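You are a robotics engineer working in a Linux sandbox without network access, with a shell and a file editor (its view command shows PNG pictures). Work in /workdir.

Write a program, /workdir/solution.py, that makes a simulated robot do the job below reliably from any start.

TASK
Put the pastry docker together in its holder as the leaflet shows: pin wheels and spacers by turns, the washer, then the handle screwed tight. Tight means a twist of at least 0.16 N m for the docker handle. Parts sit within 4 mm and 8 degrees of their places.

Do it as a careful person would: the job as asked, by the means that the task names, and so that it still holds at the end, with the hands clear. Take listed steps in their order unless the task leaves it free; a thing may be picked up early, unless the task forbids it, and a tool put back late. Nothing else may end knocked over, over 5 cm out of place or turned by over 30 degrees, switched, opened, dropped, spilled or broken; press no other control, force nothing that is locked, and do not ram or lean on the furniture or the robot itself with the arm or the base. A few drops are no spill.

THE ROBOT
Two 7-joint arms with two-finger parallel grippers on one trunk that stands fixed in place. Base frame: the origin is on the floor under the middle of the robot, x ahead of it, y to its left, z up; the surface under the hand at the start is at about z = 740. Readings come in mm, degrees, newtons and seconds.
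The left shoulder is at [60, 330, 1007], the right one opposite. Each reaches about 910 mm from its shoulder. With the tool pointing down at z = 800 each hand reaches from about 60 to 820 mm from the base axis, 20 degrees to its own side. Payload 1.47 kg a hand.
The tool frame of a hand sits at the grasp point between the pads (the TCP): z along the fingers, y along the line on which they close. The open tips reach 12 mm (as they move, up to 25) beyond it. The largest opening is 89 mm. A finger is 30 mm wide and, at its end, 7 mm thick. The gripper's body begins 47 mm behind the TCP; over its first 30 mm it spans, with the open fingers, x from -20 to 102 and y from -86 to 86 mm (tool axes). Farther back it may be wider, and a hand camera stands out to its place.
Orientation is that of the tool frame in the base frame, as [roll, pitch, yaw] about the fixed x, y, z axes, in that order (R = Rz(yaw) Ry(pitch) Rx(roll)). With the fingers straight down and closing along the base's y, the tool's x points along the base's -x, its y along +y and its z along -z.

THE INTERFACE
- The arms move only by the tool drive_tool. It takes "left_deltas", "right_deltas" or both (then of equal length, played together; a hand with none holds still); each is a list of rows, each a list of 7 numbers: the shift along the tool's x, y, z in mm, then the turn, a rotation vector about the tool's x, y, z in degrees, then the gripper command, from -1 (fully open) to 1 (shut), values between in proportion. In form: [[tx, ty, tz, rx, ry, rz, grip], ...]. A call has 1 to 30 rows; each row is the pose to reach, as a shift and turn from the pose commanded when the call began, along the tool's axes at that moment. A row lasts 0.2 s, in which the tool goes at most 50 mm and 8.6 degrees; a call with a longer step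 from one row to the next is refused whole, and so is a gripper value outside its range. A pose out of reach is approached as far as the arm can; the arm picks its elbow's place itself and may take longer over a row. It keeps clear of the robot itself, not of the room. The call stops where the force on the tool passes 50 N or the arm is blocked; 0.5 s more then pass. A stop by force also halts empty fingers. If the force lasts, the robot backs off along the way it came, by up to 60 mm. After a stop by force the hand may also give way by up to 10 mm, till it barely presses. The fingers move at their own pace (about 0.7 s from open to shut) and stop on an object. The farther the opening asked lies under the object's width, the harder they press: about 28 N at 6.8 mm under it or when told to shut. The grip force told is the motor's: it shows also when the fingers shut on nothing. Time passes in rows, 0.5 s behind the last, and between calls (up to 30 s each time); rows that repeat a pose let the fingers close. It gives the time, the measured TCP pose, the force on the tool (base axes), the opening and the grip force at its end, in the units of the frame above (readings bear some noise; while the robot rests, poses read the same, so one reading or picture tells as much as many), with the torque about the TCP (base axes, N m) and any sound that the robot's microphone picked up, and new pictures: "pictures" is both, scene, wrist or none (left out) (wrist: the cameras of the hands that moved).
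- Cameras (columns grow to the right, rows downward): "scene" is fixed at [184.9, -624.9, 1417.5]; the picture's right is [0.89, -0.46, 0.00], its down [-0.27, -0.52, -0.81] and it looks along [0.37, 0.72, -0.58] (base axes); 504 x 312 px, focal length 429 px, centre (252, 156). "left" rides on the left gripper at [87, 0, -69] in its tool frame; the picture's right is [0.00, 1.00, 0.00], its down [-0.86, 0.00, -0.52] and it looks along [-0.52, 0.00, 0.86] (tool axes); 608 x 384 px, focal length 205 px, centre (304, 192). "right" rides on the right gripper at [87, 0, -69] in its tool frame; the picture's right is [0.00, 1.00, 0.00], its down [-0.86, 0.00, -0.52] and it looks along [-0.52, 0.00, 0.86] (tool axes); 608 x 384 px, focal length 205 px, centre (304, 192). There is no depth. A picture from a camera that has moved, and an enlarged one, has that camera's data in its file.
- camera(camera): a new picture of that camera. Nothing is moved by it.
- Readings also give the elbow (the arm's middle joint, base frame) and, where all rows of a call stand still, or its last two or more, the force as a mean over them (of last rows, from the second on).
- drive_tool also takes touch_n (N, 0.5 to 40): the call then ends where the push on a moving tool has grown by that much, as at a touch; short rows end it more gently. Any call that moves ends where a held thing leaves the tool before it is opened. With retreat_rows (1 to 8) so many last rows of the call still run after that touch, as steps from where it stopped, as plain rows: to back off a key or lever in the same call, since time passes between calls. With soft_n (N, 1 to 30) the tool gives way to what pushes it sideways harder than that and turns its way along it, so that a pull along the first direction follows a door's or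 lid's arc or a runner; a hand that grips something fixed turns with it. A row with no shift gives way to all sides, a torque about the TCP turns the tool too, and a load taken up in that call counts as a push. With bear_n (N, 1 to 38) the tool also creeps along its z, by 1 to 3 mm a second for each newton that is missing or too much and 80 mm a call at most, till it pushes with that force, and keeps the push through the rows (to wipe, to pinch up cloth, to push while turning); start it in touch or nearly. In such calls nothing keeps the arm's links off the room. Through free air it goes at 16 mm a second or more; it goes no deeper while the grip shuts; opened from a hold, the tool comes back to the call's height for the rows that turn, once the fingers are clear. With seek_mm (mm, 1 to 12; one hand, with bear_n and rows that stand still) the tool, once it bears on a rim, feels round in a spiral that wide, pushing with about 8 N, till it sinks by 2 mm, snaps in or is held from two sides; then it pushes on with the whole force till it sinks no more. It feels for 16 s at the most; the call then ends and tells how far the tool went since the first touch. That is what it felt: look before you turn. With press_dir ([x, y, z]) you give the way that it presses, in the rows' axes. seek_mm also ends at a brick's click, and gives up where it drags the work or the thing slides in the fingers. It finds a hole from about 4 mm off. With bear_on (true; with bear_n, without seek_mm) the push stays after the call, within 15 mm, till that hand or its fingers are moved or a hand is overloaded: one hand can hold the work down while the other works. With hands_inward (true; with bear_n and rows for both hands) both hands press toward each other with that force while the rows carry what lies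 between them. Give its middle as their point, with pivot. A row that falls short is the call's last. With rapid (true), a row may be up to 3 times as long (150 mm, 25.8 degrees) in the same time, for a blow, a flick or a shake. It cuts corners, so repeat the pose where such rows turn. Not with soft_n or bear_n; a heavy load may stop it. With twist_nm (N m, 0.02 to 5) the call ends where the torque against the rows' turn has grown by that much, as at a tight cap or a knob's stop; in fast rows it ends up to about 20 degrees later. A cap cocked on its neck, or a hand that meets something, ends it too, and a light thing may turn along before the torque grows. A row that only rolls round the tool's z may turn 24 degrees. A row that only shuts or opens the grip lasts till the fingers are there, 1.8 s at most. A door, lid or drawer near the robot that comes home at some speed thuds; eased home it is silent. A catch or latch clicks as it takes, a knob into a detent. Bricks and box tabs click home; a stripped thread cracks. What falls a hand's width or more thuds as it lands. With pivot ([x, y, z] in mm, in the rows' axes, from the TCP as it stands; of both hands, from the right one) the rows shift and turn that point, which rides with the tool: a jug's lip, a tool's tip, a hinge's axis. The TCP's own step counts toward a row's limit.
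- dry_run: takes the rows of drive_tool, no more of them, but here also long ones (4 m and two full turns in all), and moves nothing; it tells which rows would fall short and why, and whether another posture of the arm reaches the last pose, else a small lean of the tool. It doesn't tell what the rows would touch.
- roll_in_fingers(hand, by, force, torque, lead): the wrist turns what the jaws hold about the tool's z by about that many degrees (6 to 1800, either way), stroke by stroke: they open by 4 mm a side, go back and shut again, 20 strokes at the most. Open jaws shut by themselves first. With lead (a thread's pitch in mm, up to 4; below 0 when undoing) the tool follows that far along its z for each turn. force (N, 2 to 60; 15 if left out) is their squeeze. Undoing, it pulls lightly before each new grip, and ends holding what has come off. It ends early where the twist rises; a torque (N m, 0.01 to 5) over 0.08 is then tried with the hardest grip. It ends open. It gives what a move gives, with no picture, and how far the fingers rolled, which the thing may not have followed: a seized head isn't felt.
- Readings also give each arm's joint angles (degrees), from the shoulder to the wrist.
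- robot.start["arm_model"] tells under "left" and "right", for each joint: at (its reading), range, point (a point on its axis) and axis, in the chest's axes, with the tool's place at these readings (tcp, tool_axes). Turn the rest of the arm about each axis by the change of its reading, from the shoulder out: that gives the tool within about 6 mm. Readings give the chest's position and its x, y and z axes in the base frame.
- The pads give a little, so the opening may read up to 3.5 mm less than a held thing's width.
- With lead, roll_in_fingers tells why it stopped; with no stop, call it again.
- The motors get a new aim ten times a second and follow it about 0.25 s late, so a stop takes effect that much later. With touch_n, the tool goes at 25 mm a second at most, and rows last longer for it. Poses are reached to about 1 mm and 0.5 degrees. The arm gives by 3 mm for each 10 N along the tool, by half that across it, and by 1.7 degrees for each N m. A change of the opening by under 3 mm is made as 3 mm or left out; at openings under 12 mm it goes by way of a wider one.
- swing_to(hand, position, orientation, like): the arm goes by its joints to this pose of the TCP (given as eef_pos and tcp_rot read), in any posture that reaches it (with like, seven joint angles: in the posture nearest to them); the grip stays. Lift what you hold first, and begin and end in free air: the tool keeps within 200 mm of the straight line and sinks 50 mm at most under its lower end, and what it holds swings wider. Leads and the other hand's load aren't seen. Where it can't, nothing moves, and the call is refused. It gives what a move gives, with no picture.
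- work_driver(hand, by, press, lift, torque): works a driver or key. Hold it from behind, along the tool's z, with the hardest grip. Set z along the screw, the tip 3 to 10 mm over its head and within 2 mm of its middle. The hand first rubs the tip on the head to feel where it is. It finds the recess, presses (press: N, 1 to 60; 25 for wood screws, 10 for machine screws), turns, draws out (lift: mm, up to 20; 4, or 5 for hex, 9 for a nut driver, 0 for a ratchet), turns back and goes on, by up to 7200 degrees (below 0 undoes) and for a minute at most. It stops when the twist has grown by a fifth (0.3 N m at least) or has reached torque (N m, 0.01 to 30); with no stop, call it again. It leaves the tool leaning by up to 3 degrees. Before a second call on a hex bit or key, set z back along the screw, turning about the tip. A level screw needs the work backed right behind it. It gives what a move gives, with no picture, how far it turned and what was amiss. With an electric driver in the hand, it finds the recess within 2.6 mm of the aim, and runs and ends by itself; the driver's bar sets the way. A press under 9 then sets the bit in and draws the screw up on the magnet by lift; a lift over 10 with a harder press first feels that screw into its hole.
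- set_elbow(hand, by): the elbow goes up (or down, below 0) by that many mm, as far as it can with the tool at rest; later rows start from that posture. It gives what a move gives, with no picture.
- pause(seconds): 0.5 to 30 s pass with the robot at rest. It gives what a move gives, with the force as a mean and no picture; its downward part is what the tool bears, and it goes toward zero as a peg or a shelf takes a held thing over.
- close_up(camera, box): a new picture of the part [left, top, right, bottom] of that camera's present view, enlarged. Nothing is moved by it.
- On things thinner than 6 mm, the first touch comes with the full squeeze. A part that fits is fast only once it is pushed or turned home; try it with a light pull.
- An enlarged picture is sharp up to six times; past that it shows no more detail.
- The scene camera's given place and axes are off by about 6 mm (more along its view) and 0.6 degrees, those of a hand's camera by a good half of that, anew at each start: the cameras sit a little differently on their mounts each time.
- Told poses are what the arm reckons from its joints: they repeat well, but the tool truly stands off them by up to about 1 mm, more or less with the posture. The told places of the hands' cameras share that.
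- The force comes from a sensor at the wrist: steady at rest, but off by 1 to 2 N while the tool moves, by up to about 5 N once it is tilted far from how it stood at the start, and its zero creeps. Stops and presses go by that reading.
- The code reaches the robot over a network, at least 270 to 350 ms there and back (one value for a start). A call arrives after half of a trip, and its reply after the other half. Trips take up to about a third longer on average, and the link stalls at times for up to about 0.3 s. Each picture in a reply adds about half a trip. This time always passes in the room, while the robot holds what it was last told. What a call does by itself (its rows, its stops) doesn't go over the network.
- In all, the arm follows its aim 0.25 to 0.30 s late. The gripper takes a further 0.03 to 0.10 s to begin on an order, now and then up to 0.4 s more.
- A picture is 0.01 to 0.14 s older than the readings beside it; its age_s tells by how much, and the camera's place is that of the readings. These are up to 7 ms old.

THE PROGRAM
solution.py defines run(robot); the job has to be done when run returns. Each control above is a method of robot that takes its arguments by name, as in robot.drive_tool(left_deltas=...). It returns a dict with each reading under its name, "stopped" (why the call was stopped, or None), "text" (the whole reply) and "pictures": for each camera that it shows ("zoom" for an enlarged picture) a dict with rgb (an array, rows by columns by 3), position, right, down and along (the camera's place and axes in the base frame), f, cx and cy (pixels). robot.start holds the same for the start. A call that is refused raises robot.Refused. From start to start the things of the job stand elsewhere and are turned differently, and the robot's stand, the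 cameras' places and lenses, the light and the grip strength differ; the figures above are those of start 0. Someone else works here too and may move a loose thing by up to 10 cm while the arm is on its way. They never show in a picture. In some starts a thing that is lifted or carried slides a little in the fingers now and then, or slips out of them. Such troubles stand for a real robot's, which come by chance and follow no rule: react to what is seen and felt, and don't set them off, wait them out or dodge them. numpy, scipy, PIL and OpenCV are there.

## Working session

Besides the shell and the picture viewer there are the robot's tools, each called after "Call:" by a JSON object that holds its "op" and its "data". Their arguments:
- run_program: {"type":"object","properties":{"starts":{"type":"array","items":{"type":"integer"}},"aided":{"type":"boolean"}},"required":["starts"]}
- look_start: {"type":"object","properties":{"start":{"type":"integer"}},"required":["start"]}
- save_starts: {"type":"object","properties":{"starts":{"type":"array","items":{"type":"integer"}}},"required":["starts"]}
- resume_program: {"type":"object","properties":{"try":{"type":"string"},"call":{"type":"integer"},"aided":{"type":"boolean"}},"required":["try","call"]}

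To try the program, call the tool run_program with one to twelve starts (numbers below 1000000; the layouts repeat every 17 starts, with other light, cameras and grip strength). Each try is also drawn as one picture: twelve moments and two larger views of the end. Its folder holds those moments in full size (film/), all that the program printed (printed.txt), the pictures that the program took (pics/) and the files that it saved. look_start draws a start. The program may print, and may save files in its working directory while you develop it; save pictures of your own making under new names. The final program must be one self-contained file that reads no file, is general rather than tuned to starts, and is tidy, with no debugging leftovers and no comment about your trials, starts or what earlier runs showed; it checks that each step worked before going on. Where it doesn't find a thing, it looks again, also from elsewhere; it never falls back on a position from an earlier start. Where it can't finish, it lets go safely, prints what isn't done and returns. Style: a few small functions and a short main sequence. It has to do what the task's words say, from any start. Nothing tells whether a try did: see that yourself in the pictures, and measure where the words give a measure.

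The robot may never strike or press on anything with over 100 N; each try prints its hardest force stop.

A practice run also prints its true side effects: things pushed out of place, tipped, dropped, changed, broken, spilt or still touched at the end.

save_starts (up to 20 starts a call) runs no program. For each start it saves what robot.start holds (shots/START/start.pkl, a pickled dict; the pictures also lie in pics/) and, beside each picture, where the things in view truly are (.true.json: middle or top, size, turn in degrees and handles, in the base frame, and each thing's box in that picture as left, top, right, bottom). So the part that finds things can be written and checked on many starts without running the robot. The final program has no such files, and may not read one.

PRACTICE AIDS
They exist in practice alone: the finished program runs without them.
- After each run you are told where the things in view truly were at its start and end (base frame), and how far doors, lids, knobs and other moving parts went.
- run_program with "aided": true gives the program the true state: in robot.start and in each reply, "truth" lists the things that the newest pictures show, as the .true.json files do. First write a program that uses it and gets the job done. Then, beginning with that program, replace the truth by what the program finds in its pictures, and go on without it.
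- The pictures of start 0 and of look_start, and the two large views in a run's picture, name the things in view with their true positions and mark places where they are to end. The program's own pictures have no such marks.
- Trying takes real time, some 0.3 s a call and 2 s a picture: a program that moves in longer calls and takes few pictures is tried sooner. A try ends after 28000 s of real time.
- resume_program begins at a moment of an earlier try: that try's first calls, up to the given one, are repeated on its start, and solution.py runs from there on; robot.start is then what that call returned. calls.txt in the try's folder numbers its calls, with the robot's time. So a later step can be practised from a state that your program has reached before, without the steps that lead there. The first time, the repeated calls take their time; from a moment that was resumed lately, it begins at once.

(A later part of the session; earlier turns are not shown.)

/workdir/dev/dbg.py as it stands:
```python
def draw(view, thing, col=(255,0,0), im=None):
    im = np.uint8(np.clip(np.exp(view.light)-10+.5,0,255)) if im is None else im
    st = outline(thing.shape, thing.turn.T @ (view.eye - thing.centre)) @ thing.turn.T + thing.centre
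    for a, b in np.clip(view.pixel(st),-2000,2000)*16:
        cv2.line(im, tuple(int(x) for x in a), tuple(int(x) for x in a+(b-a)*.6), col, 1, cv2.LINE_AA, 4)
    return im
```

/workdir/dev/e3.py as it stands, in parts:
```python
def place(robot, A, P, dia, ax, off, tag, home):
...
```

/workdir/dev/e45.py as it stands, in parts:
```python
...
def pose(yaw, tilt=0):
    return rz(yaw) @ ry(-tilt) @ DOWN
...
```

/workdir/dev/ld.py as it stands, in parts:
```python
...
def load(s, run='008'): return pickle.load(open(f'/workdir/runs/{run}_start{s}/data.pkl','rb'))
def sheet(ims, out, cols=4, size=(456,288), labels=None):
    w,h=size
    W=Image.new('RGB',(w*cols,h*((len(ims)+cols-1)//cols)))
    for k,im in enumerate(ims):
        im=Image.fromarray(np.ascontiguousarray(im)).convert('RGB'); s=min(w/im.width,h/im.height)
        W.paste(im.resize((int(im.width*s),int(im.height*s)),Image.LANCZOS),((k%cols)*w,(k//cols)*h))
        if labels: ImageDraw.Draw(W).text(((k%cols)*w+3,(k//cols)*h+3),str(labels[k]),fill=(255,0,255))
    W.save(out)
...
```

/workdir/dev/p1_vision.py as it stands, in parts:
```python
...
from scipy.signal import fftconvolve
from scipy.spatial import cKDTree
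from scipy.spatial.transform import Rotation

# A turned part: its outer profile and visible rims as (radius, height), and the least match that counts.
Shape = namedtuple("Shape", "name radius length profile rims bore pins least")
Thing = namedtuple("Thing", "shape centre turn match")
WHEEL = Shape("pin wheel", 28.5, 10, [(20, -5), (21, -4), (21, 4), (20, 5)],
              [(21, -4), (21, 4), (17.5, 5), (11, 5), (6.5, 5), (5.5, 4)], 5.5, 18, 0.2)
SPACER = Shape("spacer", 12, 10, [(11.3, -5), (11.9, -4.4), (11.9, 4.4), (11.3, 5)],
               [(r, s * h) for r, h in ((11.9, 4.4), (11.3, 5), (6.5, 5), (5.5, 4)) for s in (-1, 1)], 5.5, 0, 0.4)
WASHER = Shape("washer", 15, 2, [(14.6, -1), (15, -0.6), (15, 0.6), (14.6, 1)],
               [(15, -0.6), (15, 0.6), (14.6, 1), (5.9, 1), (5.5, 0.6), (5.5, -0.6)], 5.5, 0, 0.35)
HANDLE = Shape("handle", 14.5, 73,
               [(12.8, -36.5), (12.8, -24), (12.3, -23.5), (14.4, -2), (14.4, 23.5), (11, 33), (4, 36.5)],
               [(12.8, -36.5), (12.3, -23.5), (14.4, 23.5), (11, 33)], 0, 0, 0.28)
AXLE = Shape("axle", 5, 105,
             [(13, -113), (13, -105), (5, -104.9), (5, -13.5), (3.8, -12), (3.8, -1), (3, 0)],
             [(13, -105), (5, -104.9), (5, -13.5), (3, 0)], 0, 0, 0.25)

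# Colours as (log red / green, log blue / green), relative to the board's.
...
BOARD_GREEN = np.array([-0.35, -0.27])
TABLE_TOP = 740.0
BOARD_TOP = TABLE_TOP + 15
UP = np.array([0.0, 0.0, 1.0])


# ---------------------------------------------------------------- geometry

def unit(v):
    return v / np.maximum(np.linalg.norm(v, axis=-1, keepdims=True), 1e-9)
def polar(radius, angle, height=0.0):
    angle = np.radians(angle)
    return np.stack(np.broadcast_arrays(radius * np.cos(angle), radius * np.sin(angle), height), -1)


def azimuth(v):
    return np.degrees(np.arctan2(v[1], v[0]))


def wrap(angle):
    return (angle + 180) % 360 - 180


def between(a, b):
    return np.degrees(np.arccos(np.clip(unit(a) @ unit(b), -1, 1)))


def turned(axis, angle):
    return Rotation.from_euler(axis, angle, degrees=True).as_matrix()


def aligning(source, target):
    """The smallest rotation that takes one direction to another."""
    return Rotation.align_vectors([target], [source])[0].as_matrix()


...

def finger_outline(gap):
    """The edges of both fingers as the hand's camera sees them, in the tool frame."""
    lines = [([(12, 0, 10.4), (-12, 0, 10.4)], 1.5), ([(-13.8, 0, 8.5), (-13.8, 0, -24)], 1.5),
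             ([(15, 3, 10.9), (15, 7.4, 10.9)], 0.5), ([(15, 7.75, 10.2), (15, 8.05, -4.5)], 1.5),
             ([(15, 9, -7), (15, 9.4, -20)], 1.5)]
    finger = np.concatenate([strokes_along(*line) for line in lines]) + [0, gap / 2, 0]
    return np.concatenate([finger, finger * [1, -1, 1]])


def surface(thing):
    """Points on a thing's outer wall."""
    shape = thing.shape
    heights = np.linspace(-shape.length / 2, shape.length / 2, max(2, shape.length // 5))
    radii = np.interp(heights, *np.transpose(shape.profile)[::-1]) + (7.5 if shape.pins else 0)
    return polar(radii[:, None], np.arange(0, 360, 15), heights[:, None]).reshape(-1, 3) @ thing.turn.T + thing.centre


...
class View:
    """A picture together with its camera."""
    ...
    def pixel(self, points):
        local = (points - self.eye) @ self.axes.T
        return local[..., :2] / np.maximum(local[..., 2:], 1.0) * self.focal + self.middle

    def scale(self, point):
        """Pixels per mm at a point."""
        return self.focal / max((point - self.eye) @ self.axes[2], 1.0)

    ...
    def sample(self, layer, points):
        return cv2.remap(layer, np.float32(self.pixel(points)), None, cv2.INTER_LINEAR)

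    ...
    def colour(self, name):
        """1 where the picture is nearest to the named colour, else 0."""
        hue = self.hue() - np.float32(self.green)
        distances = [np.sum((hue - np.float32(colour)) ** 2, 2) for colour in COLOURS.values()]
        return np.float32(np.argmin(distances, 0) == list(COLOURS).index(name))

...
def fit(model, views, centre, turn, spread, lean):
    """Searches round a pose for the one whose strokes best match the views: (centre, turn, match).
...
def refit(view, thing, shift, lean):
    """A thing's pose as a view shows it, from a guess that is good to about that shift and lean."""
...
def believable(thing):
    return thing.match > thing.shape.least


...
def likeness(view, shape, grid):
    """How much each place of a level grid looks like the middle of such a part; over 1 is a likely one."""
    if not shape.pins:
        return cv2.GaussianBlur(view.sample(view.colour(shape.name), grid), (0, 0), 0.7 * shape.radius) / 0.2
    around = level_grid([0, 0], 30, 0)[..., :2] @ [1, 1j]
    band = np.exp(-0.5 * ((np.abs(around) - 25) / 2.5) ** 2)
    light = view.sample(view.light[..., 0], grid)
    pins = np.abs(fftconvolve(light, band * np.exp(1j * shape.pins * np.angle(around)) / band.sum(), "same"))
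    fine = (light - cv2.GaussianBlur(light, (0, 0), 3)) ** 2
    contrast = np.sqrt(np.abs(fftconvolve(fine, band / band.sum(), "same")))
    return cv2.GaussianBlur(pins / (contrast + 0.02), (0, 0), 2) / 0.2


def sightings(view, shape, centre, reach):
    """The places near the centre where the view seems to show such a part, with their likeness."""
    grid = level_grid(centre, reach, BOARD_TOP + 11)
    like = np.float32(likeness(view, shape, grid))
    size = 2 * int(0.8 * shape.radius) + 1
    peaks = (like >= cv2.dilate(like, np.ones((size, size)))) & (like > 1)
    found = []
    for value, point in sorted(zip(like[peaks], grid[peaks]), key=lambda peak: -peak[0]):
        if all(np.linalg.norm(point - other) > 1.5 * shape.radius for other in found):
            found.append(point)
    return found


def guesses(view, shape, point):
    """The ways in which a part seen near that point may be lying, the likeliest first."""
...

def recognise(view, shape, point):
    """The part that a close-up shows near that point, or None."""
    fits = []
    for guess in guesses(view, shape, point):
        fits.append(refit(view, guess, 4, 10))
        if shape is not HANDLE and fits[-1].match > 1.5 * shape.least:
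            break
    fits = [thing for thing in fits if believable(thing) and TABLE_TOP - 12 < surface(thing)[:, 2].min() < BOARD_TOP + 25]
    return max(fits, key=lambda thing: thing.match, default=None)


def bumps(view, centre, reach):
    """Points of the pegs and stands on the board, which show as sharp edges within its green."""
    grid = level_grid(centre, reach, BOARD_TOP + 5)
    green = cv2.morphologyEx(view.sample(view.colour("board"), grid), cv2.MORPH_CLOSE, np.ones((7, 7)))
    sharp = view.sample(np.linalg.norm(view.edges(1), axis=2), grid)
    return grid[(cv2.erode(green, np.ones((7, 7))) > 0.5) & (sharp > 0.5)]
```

View /workdir/v/m.png

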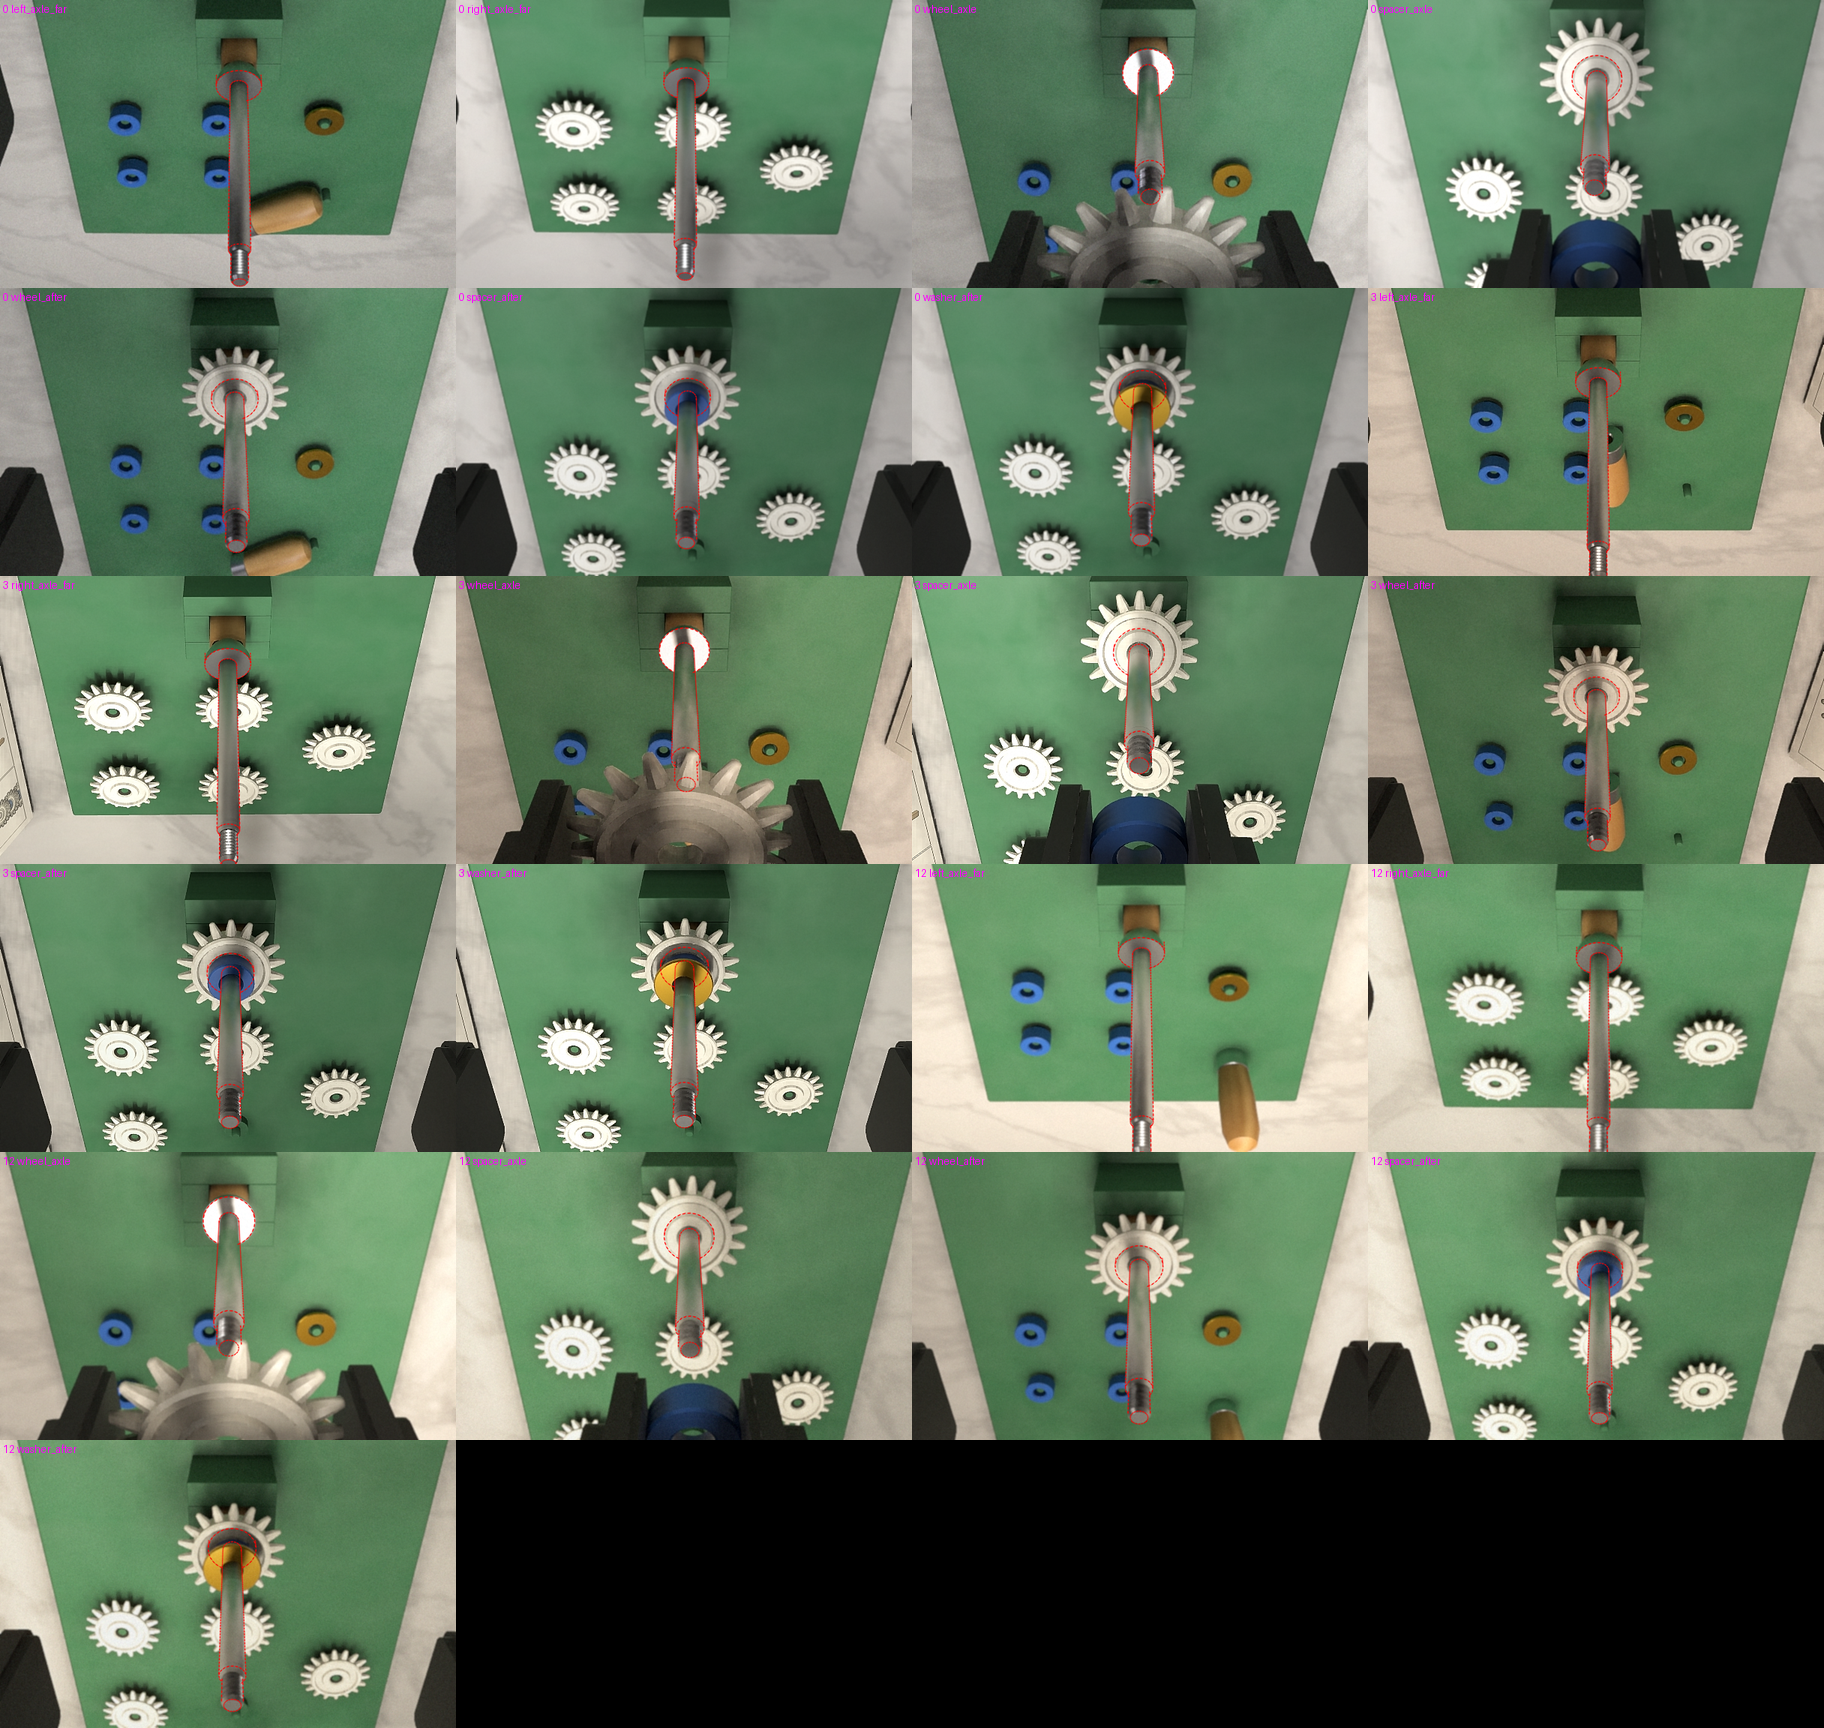

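```bash
cd /workdir && cat > dev/t10.py <<'EOF'
import sys,time; sys.path.insert(0,'dev')
from ld import *; from p1_vision import *
exec(open('dev/dbg.py').read())
np.set_printoptions(precision=1,suppress=True,linewidth=220)
SH=pickle.load(open('v/shift.pkl','rb'))
ims=[];lab=[]
rng=np.random.default_rng(1)
for k in ['h1','h2','h3','h4','h5','h6','h7','h8','h9','h10','r1','r2']:
    r=pickle.load(open(f'runs/007_start0/{k}.pkl','rb'))
    pic=r['pictures']['zoom']
    ax=np.array([pic['right'],pic['down'],pic['along']]); R=ax.T@np.array([[0,1,0],[-.856,0,-.517],[-.517,0,.856]])
    v=View(pic,R@SH[0,'right'])
    T=[t for t in r['truth'] if t['name']=='docker handle']
    if not T: print(k,'none'); continue
    tr=T[0]; c=np.array(tr['centre'])
    best=None
    for sg in (0,180):
        a=polar(np.sin(np.radians(tr['tilt'])),tr['yaw']-90+sg,np.cos(np.radians(tr['tilt'])))
        th=refit(v,Thing(HANDLE,c+rng.normal(0,1.5,3),aligning(UP,a+rng.normal(0,.04,3)),0),3,6)
        if best is None or th.match>best.match: best=th
    th=best; a=th.turn[:,2]
    print(k,'err',th.centre-c,'tilt %.1f az %.0f'%(between(a,UP),azimuth(a)),'true',c,tr['tilt'],wrap(tr['yaw']-90),'match %.2f'%th.match)
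    ims.append(draw(v,th)); lab.append(k)
sheet(ims,'v/m.png',4,(456,288),lab)
EOF
python dev/t10.py; cut -c1-260 runs/007_start0/printed.txt | head -60
```

```text
h1 err [0.6 1.  1. ] tilt 88.5 az 32 true [ 625. -241.  800.] 89 35.0 match 0.52
h2 err [-0.1  0.4  2. ] tilt 90.3 az -88 true [ 559. -254.  768.] 89 -85.0 match 0.66
h3 err [-0.2 -0.5  0.8] tilt 88.9 az -89 true [ 559. -254.  768.] 89 -85.0 match 0.68
h4 err [-0.5 -0.7 -0.3] tilt 93.2 az -86 true [ 558. -254.  838.] 89 -82.0 match 0.49
h5 err [-0.3  0.5  0.3] tilt 0.5 az -94 true [ 560. -255.  811.] 1 156.0 match 0.46
h6 err [-0.8  0.4  0.4] tilt 1.7 az -79 true [ 561. -255.  792.] 0 156.0 match 0.62
h7 err [-0.9  0.  -0.3] tilt 0.8 az 49 true [ 561. -255.  792.] 0 156.0 match 0.60
h8 err [0.6 0.  0.3] tilt 1.0 az 63 true [ 560. -255.  994.] 0 156.0 match 0.51
h9 err [-0.   0.2  0.3] tilt 0.9 az 68 true [590. -20. 978.] 0 156.0 match 0.49
h10 err [-0.3  2.4 -8.5] tilt 2.8 az -96 true [590. -20. 962.] 0 156.0 match 0.38
r1 err [ 0.8  0.5 -5.4] tilt 3.9 az -119 true [590. -20. 957.] 0 -62.0 match 0.45
r2 err [ 0.1  0.3 -0.2] tilt 0.6 az 113 true [590. -20. 957.] 0 157.0 match 0.55
 t 386.7 cmd [ 626. -240.  860.] pos [626.1, -240.2, 860.2] [-179.8, 0.1, 30.2] F [0.2, 0.1, -0.3] T [0.0, 0.02, 0.0] gap 49.7 0.1 J [6.0, 26.1, 3.5, 100.2, -1.7, 53.9, -20.0]
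    [('docker handle', [626.0, -240.0, 768.0], 120.0, 89), ('docker axle', [590.0, -20.0, 844.0], -90.0, 0)]
    [('docker handle', [626.0, -240.0, 768.0], 120.0, 89), ('docker axle', [590.0, -20.0, 844.0], -90.0, 0)]
grip t 391.7 cmd [ 626.  -240.   782.5] pos [626.2, -240.1, 783.0] [-179.8, 0.0, 30.0] F [-0.1, -0.3, 0.0] T [0.09, -0.03, 0.0] gap 27.2 27.9 J [6.2, 33.3, 3.2, 102.9, -2.3, 44.0, -19.5]
    [('docker handle', [625.0, -241.0, 800.0], 125.0, 89), ('docker axle', [590.0, -20.0, 844.0], -90.0, 0)]
    [('docker handle', [625.0, -241.0, 800.0], 125.0, 89), ('docker axle', [590.0, -20.0, 844.0], -90.0, 0)]
 t 398.4 cmd [ 560. -255.  815.] pos [559.1, -255.6, 814.8] [179.9, 0.1, -89.9] F [-0.2, 0.0, -1.1] T [0.01, -0.03, 0.0] gap 27.2 28.3 J [25.3, 19.8, -17.4, 119.6, 8.8, 42.0, 92.1]
STOPPED stopped in row 11 (right hand): the force on the tool changed by as much as was asked; the commanded pose now lies on the row's line, as far along as the tool got
laid t 401.4 cmd [ 560.  -255.3  783. ] pos [560.0, -255.3, 783.0] [179.9, 0.1, -89.7] F [0.1, 0.2, 0.1] T [-0.06, 0.02, 0.0] gap 27.2 27.8 J [24.4, 23.7, -16.2, 120.0, 10.7, 37.7, 90.6]
 t 411.1 cmd [ 560. -255.  850.] pos [560.2, -254.8, 850.4] [179.9, 0.1, 89.8] F [0.1, -0.3, -0.3] T [0.04, 0.01, 0.0] gap 50.0 0.0 J [3.5, 15.2, 5.3, 118.3, -2.1, 46.5, -79.8]
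    [('docker handle', [559.0, -254.0, 768.0], 5.0, 89), ('docker axle', [590.0, -20.0, 844.0], -90.0, 0)]
    [('docker handle', [559.0, -254.0, 768.0], 5.0, 89), ('docker axle', [590.0, -20.0, 844.0], -90.0, 0)]
[ 559. -254.  768.] -85.0
tcp [ 561.62503397 -284.00427558  784.88175069] 26.263341793448657
 t 415.5 cmd [ 565.6 -329.8  823.4] pos [564.2, -329.2, 823.2] [179.6, -49.8, 94.8] F [-0.1, -0.7, -0.2] T [0.15, -0.03, -0.05] gap 50.0 0.0 J [-28.7, 33.0, 12.3, 105.4, 41.6, 70.3, -136.4]
    [('docker handle', [559.0, -254.0, 768.0], 5.0, 89), ('docker axle', [590.0, -20.0, 844.0], -90.0, 0)]
    [('docker handle', [559.0, -254.0, 768.0], 5.0, 89), ('docker axle', [590.0, -20.0, 844.0], -90.0, 0)]
at t 420.8 cmd [ 561.6 -284.   784.9] pos [561.3, -284.5, 785.1] [179.6, -49.8, 94.8] F [-0.1, -0.3, -0.3] T [0.11, -0.02, -0.05] gap 50.0 0.1 J [-23.8, 35.3, 12.4, 109.0, 45.8, 63.2, -138.7]
grip t 422.9 cmd [ 561.6 -284.   784.9] pos [561.3, -284.4, 785.1] [179.6, -49.8, 94.8] F [-0.1, -0.4, -0.1] T [0.12, -0.01, -0.03] gap 27.2 28.0 J [-23.8, 35.4, 12.4, 109.0, 45.8, 63.2, -138.7]
    [('docker handle', [558.0, -254.0, 838.0], 8.0, 89), ('docker axle', [590.0, -20.0, 844.0], -90.0, 0)]
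    [('docker handle', [558.0, -254.0, 838.0], 8.0, 89), ('docker axle', [590.0, -20.0, 844.0], -90.0, 0)]
 t 428.2 cmd [ 560. -255.  870.] pos [559.3, -255.8, 870.5] [179.8, 0.4, 94.4] F [0.0, -0.3, -0.9] T [0.06, 0.01, 0.0] gap 27.2 28.2 J [1.5, 13.2, 7.5, 117.4, -2.8, 49.4, -83.8]
foot [2.98896239e+01 8.75066498e-14 6.18844084e+01]
 t 437.1 cmd [ 560.  -271.9  841.6] pos [559.6, -271.6, 841.4] [179.9, 39.9, -90.4] F [-0.3, -0.7, -0.8] T [0.13, -0.05, -0.06] gap 27.2 27.9 J [-3.1, 21.5, -5.6, 115.8, 49.2, 61.0, 50.0]
    [('docker handle', [560.0, -255.0, 811.0], -114.0, 1), ('docker axle', [590.0, -20.0, 844.0], -90.0, 0)]
    [('docker handle', [560.0, -255.0, 811.0], -114.0, 1), ('docker axle', [590.0, -20.0, 844.0], -90.0, 0)]
STOPPED stopped in row 12 (right hand): the force on the tool changed by as much as was asked; the commanded pose now lies on the row's line, as far along as the tool got
stood t 441.5 cmd [ 560.  -271.6  822.2] pos [560.0, -271.6, 822.2] [179.9, 39.8, -90.4] F [-0.4, -0.4, 0.1] T [0.1, -0.06, -0.06] gap 27.2 28.0 J [-3.2, 23.8, -5.2, 115.8, 50.3, 59.4, 48.2]
[ 560.         -271.88175069  821.61888704]
    [('docker handle', [561.0, -255.0, 792.0], -114.0, 0), ('docker axle', [590.0, -20.0, 844.0], -90.0, 0)]
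    [('docker handle', [561.0, -255.0, 792.0], -114.0, 0), ('docker axle', [590.0, -20.0, 844.0], -90.0, 0)]
 t 447.9 cmd [ 560. -255.  880.] pos [559.8, -255.2, 880.0] [179.9, 0.2, -89.9] F [-0.1, -0.3, -0.4] T [0.06, -0.01, 0.0] gap 55.3 0.1 J [17.2, 12.6, -9.3, 116.5, 2.9, 51.2, 96.3]
    [('docker handle', [561.0, -255.0, 792.0], -114.0, 0), ('docker axle', [590.0, -20.0, 844.0], -90.0, 0)]
    [('docker handle', [561.0, -255.0, 792.0], -114.0, 0), ('docker axle', [590.0, -20.0, 844.0], -90.0, 0)]
grip t 454.1 cmd [ 561. -255.  807.] pos [560.6, -255.7, 807.1] [-179.8, 0.0, -90.0] F [-0.2, -0.3, -0.1] T [0.07, -0.05, 0.0] gap 27.2 27.8 J [16.8, 20.0, -8.6, 119.9, 4.5, 40.2, 95.3]
    [('docker handle', [561.0, -255.0, 995.0], -114.0, 0), ('docker axle', [590.0, -20.0, 844.0], -90.0, 0)]
    [('docker handle', [561.0, -255.0, 995.0], -114.0, 0), ('docker axle', [590.0, -20.0, 844.0], -90.0, 0)]
 t 459.3 cmd [590. -20. 994.] pos [589.6, -20.9, 994.4] [-179.7, 0.0, -90.0] F [0.2, -0.9, -1.2] T [0.15, 0.02, 0.0] gap 27.2 28.5 J [31.0, 28.2, -0.9, 74.4, 0.3, 77.1, 120.2]
    [('docker handle', [590.0, -20.0, 979.0], -114.0, 0), ('docker axle', [590.0, -20.0, 844.0], -90.0, 0)]
    [('docker handle', [590.0, -20.0, 979.0], -114.0, 0), ('docker axle', [590.0, -20.0, 844.0], -90.0, 0)]
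STOPPED stopped in row 16 (right hand): the force on the tool changed by as much as was asked; the commanded pose now lies on the row's line, as far along as the tool got
on t 464.5 cmd [589.3 -21.1 977.3] pos [589.3, -21.1, 977.3] [-179.9, 0.0, -90.0] F [0.1, -0.3, -0.1] T [0.03, 0.07, 0.0] gap 27.2 27.5 J [31.0, 28.4, -0.9, 76.9, 0.4, 74.6, 120.0]
    [('docker handle', [590.0, -20.0, 962.0], -114.0, 0), ('docker axle', [590.0, -20.0, 844.0], -90.0, 0)]
    [('docker handle', [590.0, -20.0, 962.0], -114.0, 0), ('docker axle', [590.0, -20.0, 844.0], -90.0, 0)]
roll t 492.4 cmd [589.7 -20.1 976.5] pos [589.7, -20.1, 976.5] [179.6, 0.0, -89.9] F [0.0, -0.5, -0.6] T [0.09, 0.0, -0.01] gap 41.2 0.1 J [32.9, 29.2, -3.6, 75.8, 2.0, 75.4, 119.1]
    ['fingers rolled: 360.0', 'strokes: 3']
{'stopped': None, 'time': 492.4, 'fingers rolled': 360.0, 'strokes': 3} None
    [('docker handle', [590.0, -20.0, 960.0], -114.0, 0), ('docker axle', [590.0, -20.0, 844.0], -93.0, 0)]
roll t 554.0 cmd [589.2 -20.6 974.5] pos [589.2, -20.6, 974.5] [-179.8, 1.1, -130.4] F [-0.2, -0.1, -0.2] T [0.03, -0.04, 0.0] gap 40.3 0.0 J [39.3, 28.0, -12.2, 78.9, 6.1, 72.7, 157.1]
    ['fingers rolled: 940.0', 'strokes: 6']
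{'stopped': None, 'time': 554.0, 'fingers rolled': 940.0, 'strokes': 6} None
    [('docker handle', [590.0, -20.0, 957.0], 28.0, 0), ('docker axle', [590.0, -20.0, 844.0], -92.0, 0)]
roll t 580.2 cmd [589.5 -20.3 974.2] pos [589.5, -20.3, 974.2] [-179.1, 0.5, -48.6] F [0.0, -0.1, -0.6] T [0.04, -0.01, 0.0] gap 41.2 0.2 J [29.8, 27.9, 0.3, 78.3, 0.5, 72.9, 78.6]
    ['fingers rolled: 139.0', 'strokes: 3', 'stopped: the twist at the wrist rose to the torque asked for']
{'stopped': 'the twist at the wrist rose to the torque asked for', 'time': 580.2, 'fingers rolled': 139.0, 'strokes': 3} the twist at the wrist rose to the torque asked for
    [('docker handle', [590.0, -20.0, 957.0], -113.0, 0), ('docker axle', [590.0, -20.0, 844.0], -92.0, 0)]
```

View /workdir/v/m.png

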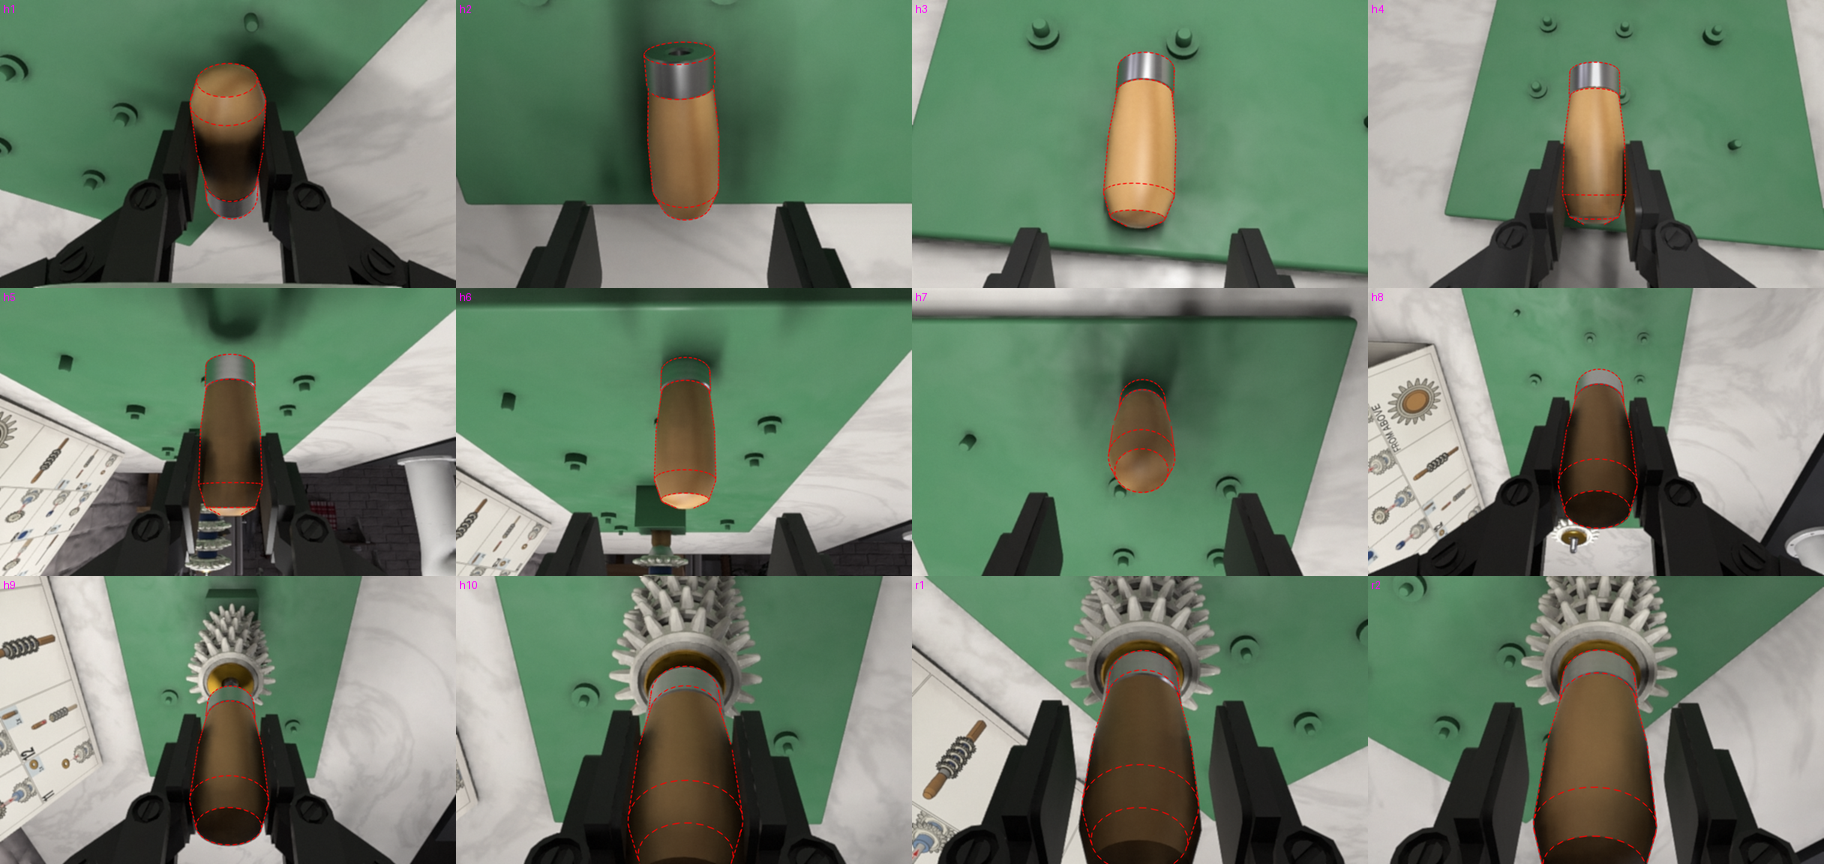

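```bash
cd /workdir && python - <<'EOF'
import re
s=open('dev/p1_vision.py').read()
s=s.replace('''from scipy.spatial import cKDTree
from scipy.spatial.transform import Rotation
''','''from scipy.spatial.transform import Rotation, Slerp
''')
s=s.replace('''SPACER = Shape("spacer", 12, 10, [(11.3, -5), (11.9, -4.4), (11.9, 4.4), (11.3, 5)],
               [(r, s * h) for r, h in ((11.9, 4.4), (11.3, 5), (6.5, 5), (5.5, 4)) for s in (-1, 1)], 5.5, 0, 0.4)''',
'''SPACER = Shape("spacer", 12, 10, [(11.4, -5), (12, -4.4), (12, 4.4), (11.4, 5)],
               [(r, s * h) for r, h in ((12, 4.4), (11.4, 5), (6.5, 5), (5.5, 4)) for s in (-1, 1)], 5.5, 0, 0.4)''')
s=s.replace('''AXLE = Shape("axle", 5, 105,
             [(13, -113), (13, -105), (5, -104.9), (5, -13.5), (3.8, -12), (3.8, -1), (3, 0)],
             [(13, -105), (5, -104.9), (5, -13.5), (3, 0)], 0, 0, 0.25)
''','''COLLAR = Shape("collar", 13, 8, [(13, -4), (13, 4)], [(13, 4)], 0, 0, 0.25)
RINGS = [WHEEL, SPACER] * 4 + [WHEEL, WASHER]
''')
s=s.replace('''BOARD_TOP = TABLE_TOP + 15
''','''BOARD_TOP = TABLE_TOP + 15
COLLAR_TOP = BOARD_TOP + 72
AXLE_TOP = BOARD_TOP + 177
THREAD_PITCH = 1.25
TIGHT_NM = 0.26
TRAVEL_HEIGHT = AXLE_TOP + 43
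''')
s=s.replace('''def finger_outline(gap):''','''def stack_top(stack):
    return COLLAR_TOP + 0.99 * sum(shape.length for shape in stack)


def axle_shape(stack):
    """What shows of the axle above a stack of rings, with the topmost of them; its origin is the tip."""
    below, top = ([COLLAR] + stack)[-1], stack_top(stack) - AXLE_TOP
    profile, rims = ([(r, h + top - below.length / 2) for r, h in pairs] for pairs in (below.profile, below.rims))
    shaft = [(5, top + 0.1), (5, -13.5), (3.8, -12), (3.8, -1), (3, 0)]
    return Shape("axle", 5, -top, profile + shaft, rims + shaft[:2] + shaft[-1:], 0, 0, 0.25)


def finger_outline(gap):''')
i=s.index('def bumps(')
s=s[:i]+'''def roughness(view, grid):
    """Near 0 where a level grid lies on bare board; higher at pegs, parts and beyond the board."""
    light = view.sample(view.light[..., 1], grid)
    relief = np.abs(cv2.GaussianBlur(light, (0, 0), 1.2) - cv2.GaussianBlur(light, (0, 0), 4))
    return np.minimum(relief + 1 - view.sample(view.colour("board"), grid), 0.15)
'''
s=s.replace('''def recognise(view, shape, point):
    """The part that a close-up shows near that point, or None."""
    fits = []
    for guess in guesses(view, shape, point):
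        fits.append(refit(view, guess, 4, 10))
        if shape is not HANDLE and fits[-1].match > 1.5 * shape.least:
            break
    fits = [thing for thing in fits if believable(thing) and TABLE_TOP - 12 < surface(thing)[:, 2].min() < BOARD_TOP + 25]
    return max(fits, key=lambda thing: thing.match, default=None)
''','''def merit(view, thing):
    """A thing's match, and for the handle also whether the wooden end is where the wood shows."""
    if thing.shape is not HANDLE:
        return thing.match
    ends = thing.centre + np.array([-33, -30, -27, 27, 30, 33]).reshape(2, 3, 1) * thing.turn[:, 2]
    ferrule, tail = view.sample(view.colour("handle"), ends).mean(1)
    return thing.match + 0.12 * (tail - ferrule)


def recognise(view, shape, point):
    """The part that a close-up shows near that point, or None."""
    fits = []
    for guess in guesses(view, shape, point):
        fits.append(refit(view, guess, 4, 10))
        if shape is not HANDLE and fits[-1].match > 1.5 * shape.least:
            break
    fits = [thing for thing in fits if believable(thing) and TABLE_TOP - 12 < surface(thing)[:, 2].min() < BOARD_TOP + 25]
    return max(fits, key=lambda thing: merit(view, thing), default=None)
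''')
s=s.replace('''    """The places near the centre where the view seems to show such a part, with their likeness."""''','''    """The places near the centre where the view seems to show such a part, the likeliest first."""''')
s=s.replace("(0, 0), 2) / 0.2\n","(0, 0), 2) / 0.23\n")
open('dev/p1_vision.py','w').write(s)
EOF
cat > dev/p2_hand.py <<'EOF'


# ---------------------------------------------------------------- hands

def pointing(heading, tilt=0.0):
    """The tool's orientation with the fingers down and the camera toward a heading; a tilt lowers the camera."""
    return turned("z", heading - 180) @ turned("y", 180 - tilt)


def fingertip(gap):
    """How far the fingertips reach beyond the grasp point."""
    return np.interp(gap, [0, 24, 49, 62, 76, 89], [24.5, 25.5, 23.3, 20.9, 17.1, 12.3])


def opening(shape):
    return 2 * shape.radius + 12


def clearance(points, place, turn, shape):
    """The least distance of the points from the room that a hand needs to come in and take such a part."""
    local = (points - place) @ turn
    local[:, 1] = np.abs(local[:, 1])
    gap = opening(shape)
    boxes = np.array([[(-15, shape.radius, -380), (15, gap / 2 + 9, fingertip(gap))],
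                      [(-20, shape.radius, -380), (20, gap / 2 + 38, fingertip(gap) - 34)],
                      [(-22, -1, -380), (104, 62 + 0.3 * gap, -47)],
                      [(-65, -1, -380), (104, 62 + 0.3 * gap, -80)]])
    return np.maximum(boxes[:, :1] - local, local - boxes[:, 1:]).max(2).min(initial=100)


class Hand:
    """One arm with its gripper and camera, and the part that it holds (in the tool frame)."""

    def __init__(self, robot, side):
        self.robot, self.side = robot, side
        self.out = np.array([0.0, 1.0 if side == "left" else -1.0, 0.0])
        self.shoulder = np.array([60, 0, 1007]) + 330 * self.out
        self.home = np.array([420, 0, 1080]) + 300 * self.out
        self.square = pointing(azimuth(self.out))
        self.grip, self.held = -1.0, None
        self.mount, self.green = np.zeros(3), BOARD_GREEN
        self.read(robot.start)
        self.lens = View(robot.start["pictures"][side])
        self.lens.eye, self.lens.axes = (self.lens.eye - self.place) @ self.turn, self.lens.axes @ self.turn

    def read(self, reply):
        self.place = np.array(reply[self.side + "_eef_pos"])
        self.turn = Rotation.from_euler("xyz", reply[self.side + "_tcp_rot"], degrees=True).as_matrix()
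        self.gap = reply[self.side + "_finger_gap"]
        self.stopped = reply.get("stopped")

    def drive(self, rows, **options):
        rows = [[float(value) for value in (*row, self.grip)] for row in rows]
        self.read(self.robot.drive_tool(**{self.side + "_deltas": rows}, **options))

    def heading(self, place, turn):
        """The camera's heading, counted so that the wrist never has to roll past its stop."""
        arm = azimuth(place - self.shoulder)
        return arm + wrap(azimuth(turn[:, 1]) + 90 - arm)

    def strain(self, place, turn):
        """0 for a pose well within reach, rising to 1 at the limit of the arm's length or the wrist's roll."""
        wrist = place - 247 * turn[:, 2] - self.shoulder
        length = np.hypot(np.hypot(*wrist[:2]) - 76, wrist[2])
        roll = abs(self.heading(place, turn) - azimuth(wrist))
        return max(0, (length - 625) / 24, (roll - 135) / 25)

    def go(self, place, turn=None, step=40, **options):
        """Moves the tool along a straight line; True if it got there."""
        turn = self.turn if turn is None else turn
        first, last = self.heading(self.place, self.turn), self.heading(place, turn)
        leans = Rotation.from_matrix([turned("z", -first) @ self.turn, turned("z", -last) @ turn])
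        angle = np.hypot(last - first, np.degrees((leans[0].inv() * leans[1]).magnitude()))
        shares = np.linspace(0, 1, 2 + int(max(np.linalg.norm(place - self.place) / step, angle / 7)))[1:]
        path = [(self.place + share * (place - self.place), turned("z", first + share * (last - first)) @ lean)
                for share, lean in zip(shares, Slerp([0, 1], leans)(shares).as_matrix())]
        while path:
            leg, path = path[:24], path[24:]
            turns = Rotation.from_matrix([self.turn.T @ pose[1] for pose in leg]).as_rotvec(degrees=True)
            self.drive(np.c_[[(pose[0] - self.place) @ self.turn for pose in leg], turns], **options)
            astray = np.degrees(Rotation.from_matrix(self.turn.T @ leg[-1][1]).magnitude())
            if self.stopped or np.linalg.norm(leg[-1][0] - self.place) > 5 or astray > 1.5:
                return False
        return True

    def travel(self, place, turn):
        """Goes up, across above everything and down again; True if it got there."""
        if self.place[2] < TRAVEL_HEIGHT - 15:
            self.go(np.r_[self.place[:2], TRAVEL_HEIGHT])
        if self.place[2] < TRAVEL_HEIGHT - 20:
            return False
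        if place[2] < TRAVEL_HEIGHT - 15:
            self.go(np.r_[place[:2], TRAVEL_HEIGHT], turn)
            if self.stopped or between(self.turn[:, 0], turn[:, 0]) > 5:
                return False
        return self.go(place, turn, step=35)

    def unfold(self):
        """Swings home, into the posture with the elbow up and the camera outward."""
        angles = Rotation.from_matrix(self.square).as_euler("xyz", degrees=True)
        try:
            self.read(self.robot.swing_to(hand=self.side, position=self.home.tolist(), orientation=angles.tolist(),
                                          like=[10, 5, 0, 100, 0, 75, 95]))
        except self.robot.Refused:
            self.travel(self.home, self.square)

    def open(self, gap):
        self.grip, self.held = max(-1.0, 1 - gap / 44.4), None
        self.drive([[0] * 6])

    def take(self, thing):
        """Shuts the fingers on a thing; True if they hold it."""
        self.grip = 1.0
        self.drive([[0] * 6])
        centre, turn = (thing.centre - self.place) @ self.turn, self.turn.T @ thing.turn
        self.held = Thing(thing.shape, centre * [1, 0, 1], aligning(turn[:, 2], turn[:, 2] * [1, 0, 1]) @ turn, 0)
        return self.holds()

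    def holds(self):
        return self.held is not None and abs(self.gap + 1 - 2 * self.held.shape.radius) < 5

    def carried(self):
        """The held part in the base frame."""
        return self.held._replace(centre=self.place + self.turn @ self.held.centre, turn=self.turn @ self.held.turn)

    def carrying(self, centre, axis=UP, near=None):
        """The tool's pose, turned little from a given orientation, that brings the held part to a centre and axis."""
        near = self.square if near is None else near
        turn = aligning(near @ self.held.turn[:, 2], axis) @ near
        return centre - turn @ self.held.centre, turn

    def look(self):
        return View(self.robot.camera(camera=self.side)["pictures"][self.side], self.turn @ self.mount, self.green)

    def zoom(self, box):
        picture = self.robot.close_up(camera=self.side, box=[int(edge) for edge in box])["pictures"]["zoom"]
        return View(picture, self.turn @ self.mount, self.green)

    def close_up(self, points, margin):
        """An enlarged view that takes in some points and a margin round them."""
        local = (np.atleast_2d(points) - self.place) @ self.turn - self.mount
        pixels, frame = self.lens.pixel(local), np.array(self.lens.light.shape[1::-1])
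        extent = np.ptp(pixels, axis=0) + 2.4 * margin * self.lens.scale(local.mean(0))
        size = np.clip((extent / frame).max(), 1 / 6, 0.99) * frame
        corner = np.clip((pixels.min(0) + pixels.max(0) - size) / 2, 0, frame - size)
        return self.zoom([*corner, *(corner + size)])

    def calibrate(self):
        """Learns where the camera really sits from its picture of the open fingers; True if they showed clearly."""
        view = self.zoom(np.tile(self.lens.light.shape[1::-1], 2) * [0.25, 0.5, 0.75, 1])
        centre, _, match = fit(lambda eye: finger_outline(self.gap), [view], self.place, self.turn, 4 * np.eye(3), [0, 0, 0])
        if match > 0.5:
            self.mount = self.mount + (self.place - centre) @ self.turn
        return match > 0.5

    def inspect(self):
        """Measures how the held part sits in the fingers; False if it is gone."""
        if not self.holds():
            return False
        expected = self.carried()
        view = self.close_up(surface(expected), 10)
        seen = max((refit(view, expected, *doubt) for doubt in ((2, 4), (5, 15))), key=lambda thing: thing.match)
        if believable(seen):
            self.held = seen._replace(centre=(seen.centre - self.place) @ self.turn, turn=self.turn.T @ seen.turn)
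        return True
EOF
python -c "
import pickle; d=pickle.load(open('/workdir/shots/0/start.pkl','rb')); print(d.keys()); print(d['arm_model']['left']); print({k:(v if k!='rgb' else v.shape) for k,v in d['pictures']['left'].items()})
for s in range(17):
    d=pickle.load(open(f'/workdir/shots/{s}/start.pkl','rb')); print(s,d['left_eef_pos'],d['right_eef_pos'],d['left_joint angles'],d['right_joint angles'],round(d['pictures']['left']['f'],1))
"
```

```text
dict_keys(['stopped', 'text', 'time', 'left_eef_pos', 'left_tcp_rot', 'left_force', 'left_ft_torque', 'left_finger_gap', 'left_finger_force', 'left_joint angles', 'left_elbow', 'right_eef_pos', 'right_tcp_rot', 'right_force', 'right_ft_torque', 'right_finger_gap', 'right_finger_force', 'right_joint angles', 'right_elbow', 'chest position', 'chest axes', 'pictures', 'arm_model'])
{'at': [52.15, -25.9, -27.68, 123.82, -11.9, 79.6, -150.97], 'range': [[-175.0, 175.0], [-116.0, 118.0], [-175.0, 175.0], [-3.0, 181.0], [-175.0, 175.0], [-95.0, 178.0], [-175.0, 175.0]], 'point': [[60.0, 330.0, 0.0], [60.0, 330.0, 0.0], [-18.5, 431.0, 263.6], [26.4, 413.0, 283.9], [340.6, 256.7, 297.1], [340.6, 256.7, 297.1], [407.1, 219.8, 200.2]], 'axis': [[0.0, 0.0, -1.0], [0.7896, 0.6136, 0.0], [0.268, -0.3448, -0.8996], [0.4429, 0.8733, -0.2029], [-0.86, 0.4777, 0.1793], [0.4856, 0.8742, 0.0], [-0.0011, 0.0006, 1.0]], 'slides': [False, False, False, False, False, False, False], 'tcp': [407.3, 219.7, 50.4], 'tool_axes': [[-1.0, 0.0005, -0.0011], [0.0005, 1.0, -0.0006], [0.0011, -0.0006, -1.0]]}
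{'position': array([ 319.8,  219.7, 1126.2]), 'right': array([1.8e-03, 1.0e+00, 7.0e-04]), 'down': array([ 0.8553, -0.0019,  0.5181]), 'along': array([ 5.181e-01, -3.000e-04, -8.553e-01]), 'f': 205.4, 'cx': 304.0, 'cy': 192.0, 'age_s': 0.047, 'rgb': (384, 608, 3)}
0 [407.1, 219.5, 1057.3] [384.2, -76.6, 1138.9] [52.1, -25.9, -27.7, 123.8, -11.9, 79.6, -151.0] [37.7, -11.3, 0.3, 100.7, 0.0, 90.6, -142.0] 205.4
1 [393.6, 243.4, 1067.4] [374.3, -115.4, 1095.5] [30.0, -26.8, -12.1, 125.4, -5.5, 81.0, -160.0] [54.5, -19.7, -16.4, 114.7, -5.5, 84.2, -140.4] 205.4
2 [343.7, 187.5, 1106.4] [378.3, -573.2, 1107.3] [62.7, -34.7, -24.5, 121.7, -13.7, 90.5, -138.0] [-47.9, -14.8, 8.9, 109.1, 2.3, 85.5, 140.6] 205.4
3 [429.4, 173.6, 1061.6] [350.8, -173.9, 1131.6] [39.3, -15.7, -14.2, 117.0, -3.9, 78.2, -153.4] [64.3, -30.9, -24.8, 115.1, -12.4, 93.3, -138.0] 205.4
4 [355.5, 164.8, 1104.2] [436.9, -150.3, 1069.5] [62.2, -29.9, -23.8, 119.4, -11.7, 88.4, -138.4] [82.5, -19.3, -48.3, 112.3, -14.4, 81.2, -141.9] 205.4
5 [407.3, 219.8, 1100.1] [383.2, -81.3, 1063.8] [85.3, -37.8, -46.4, 115.0, -26.5, 92.8, -135.8] [43.1, -14.0, -4.8, 115.6, -1.3, 78.3, -141.3] 205.4
6 [391.2, 246.8, 1077.6] [375.9, -109.5, 1149.2] [82.5, -45.3, -45.0, 122.1, -30.4, 93.0, -134.3] [47.5, -16.2, -10.2, 103.3, -2.8, 92.6, -142.3] 205.4
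7 [365.1, 140.9, 1087.4] [439.7, -143.8, 1041.5] [70.6, -27.5, -29.6, 119.3, -13.2, 85.1, -135.0] [84.2, -18.4, -50.5, 115.9, -14.5, 76.4, -141.4] 205.4
8 [404.8, 224.1, 1089.8] [364.9, -143.4, 1095.6] [42.4, -24.4, -19.8, 118.9, -8.1, 84.3, -154.9] [57.1, -25.0, -19.7, 118.3, -8.2, 85.4, -140.2] 205.4
9 [438.0, 149.2, 1051.6] [424.5, -184.5, 1042.7] [63.1, -14.4, -33.3, 115.4, -8.0, 76.8, -147.5] [83.0, -28.7, -49.4, 120.8, -21.8, 79.6, -138.5] 205.4
10 [434.2, 160.1, 1056.9] [368.8, -131.9, 1116.6] [68.0, -17.4, -37.6, 115.9, -10.7, 78.2, -146.1] [58.4, -22.4, -19.8, 112.9, -7.4, 88.3, -139.9] 205.4
11 [385.4, 256.8, 1133.8] [381.0, -91.1, 1111.2] [68.6, -36.3, -36.2, 113.4, -20.6, 96.9, -144.5] [45.2, -14.7, -7.2, 108.4, -1.8, 86.1, -141.6] 205.4
12 [418.2, 199.0, 1043.6] [383.0, -84.5, 1107.8] [84.5, -33.7, -50.0, 122.2, -25.5, 81.8, -136.4] [44.7, -13.8, -6.4, 108.2, -1.4, 85.4, -141.3] 205.4
13 [441.5, 297.2, 1052.4] [369.5, -130.1, 1120.9] [67.8, -32.0, -48.9, 120.6, -23.9, 82.6, -153.0] [56.3, -21.6, -18.2, 111.8, -6.6, 88.8, -140.5] 205.4
14 [408.0, 219.0, 1074.5] [367.7, -133.8, 1103.2] [84.0, -38.1, -47.3, 119.4, -27.0, 88.9, -135.7] [58.8, -23.2, -20.5, 115.6, -7.7, 86.4, -139.6] 205.4
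15 [340.9, 313.5, 1133.4] [417.0, -510.6, 1061.4] [59.0, -46.7, -30.6, 119.9, -22.4, 101.7, -147.7] [-72.9, -20.4, 38.7, 116.8, 12.7, 79.7, 141.5] 205.4
16 [392.6, 246.1, 1042.6] [433.1, -162.4, 1051.3] [66.0, -36.6, -39.1, 128.6, -22.3, 82.0, -143.6] [72.9, -19.1, -41.7, 117.0, -12.9, 77.8, -144.5] 205.4
```

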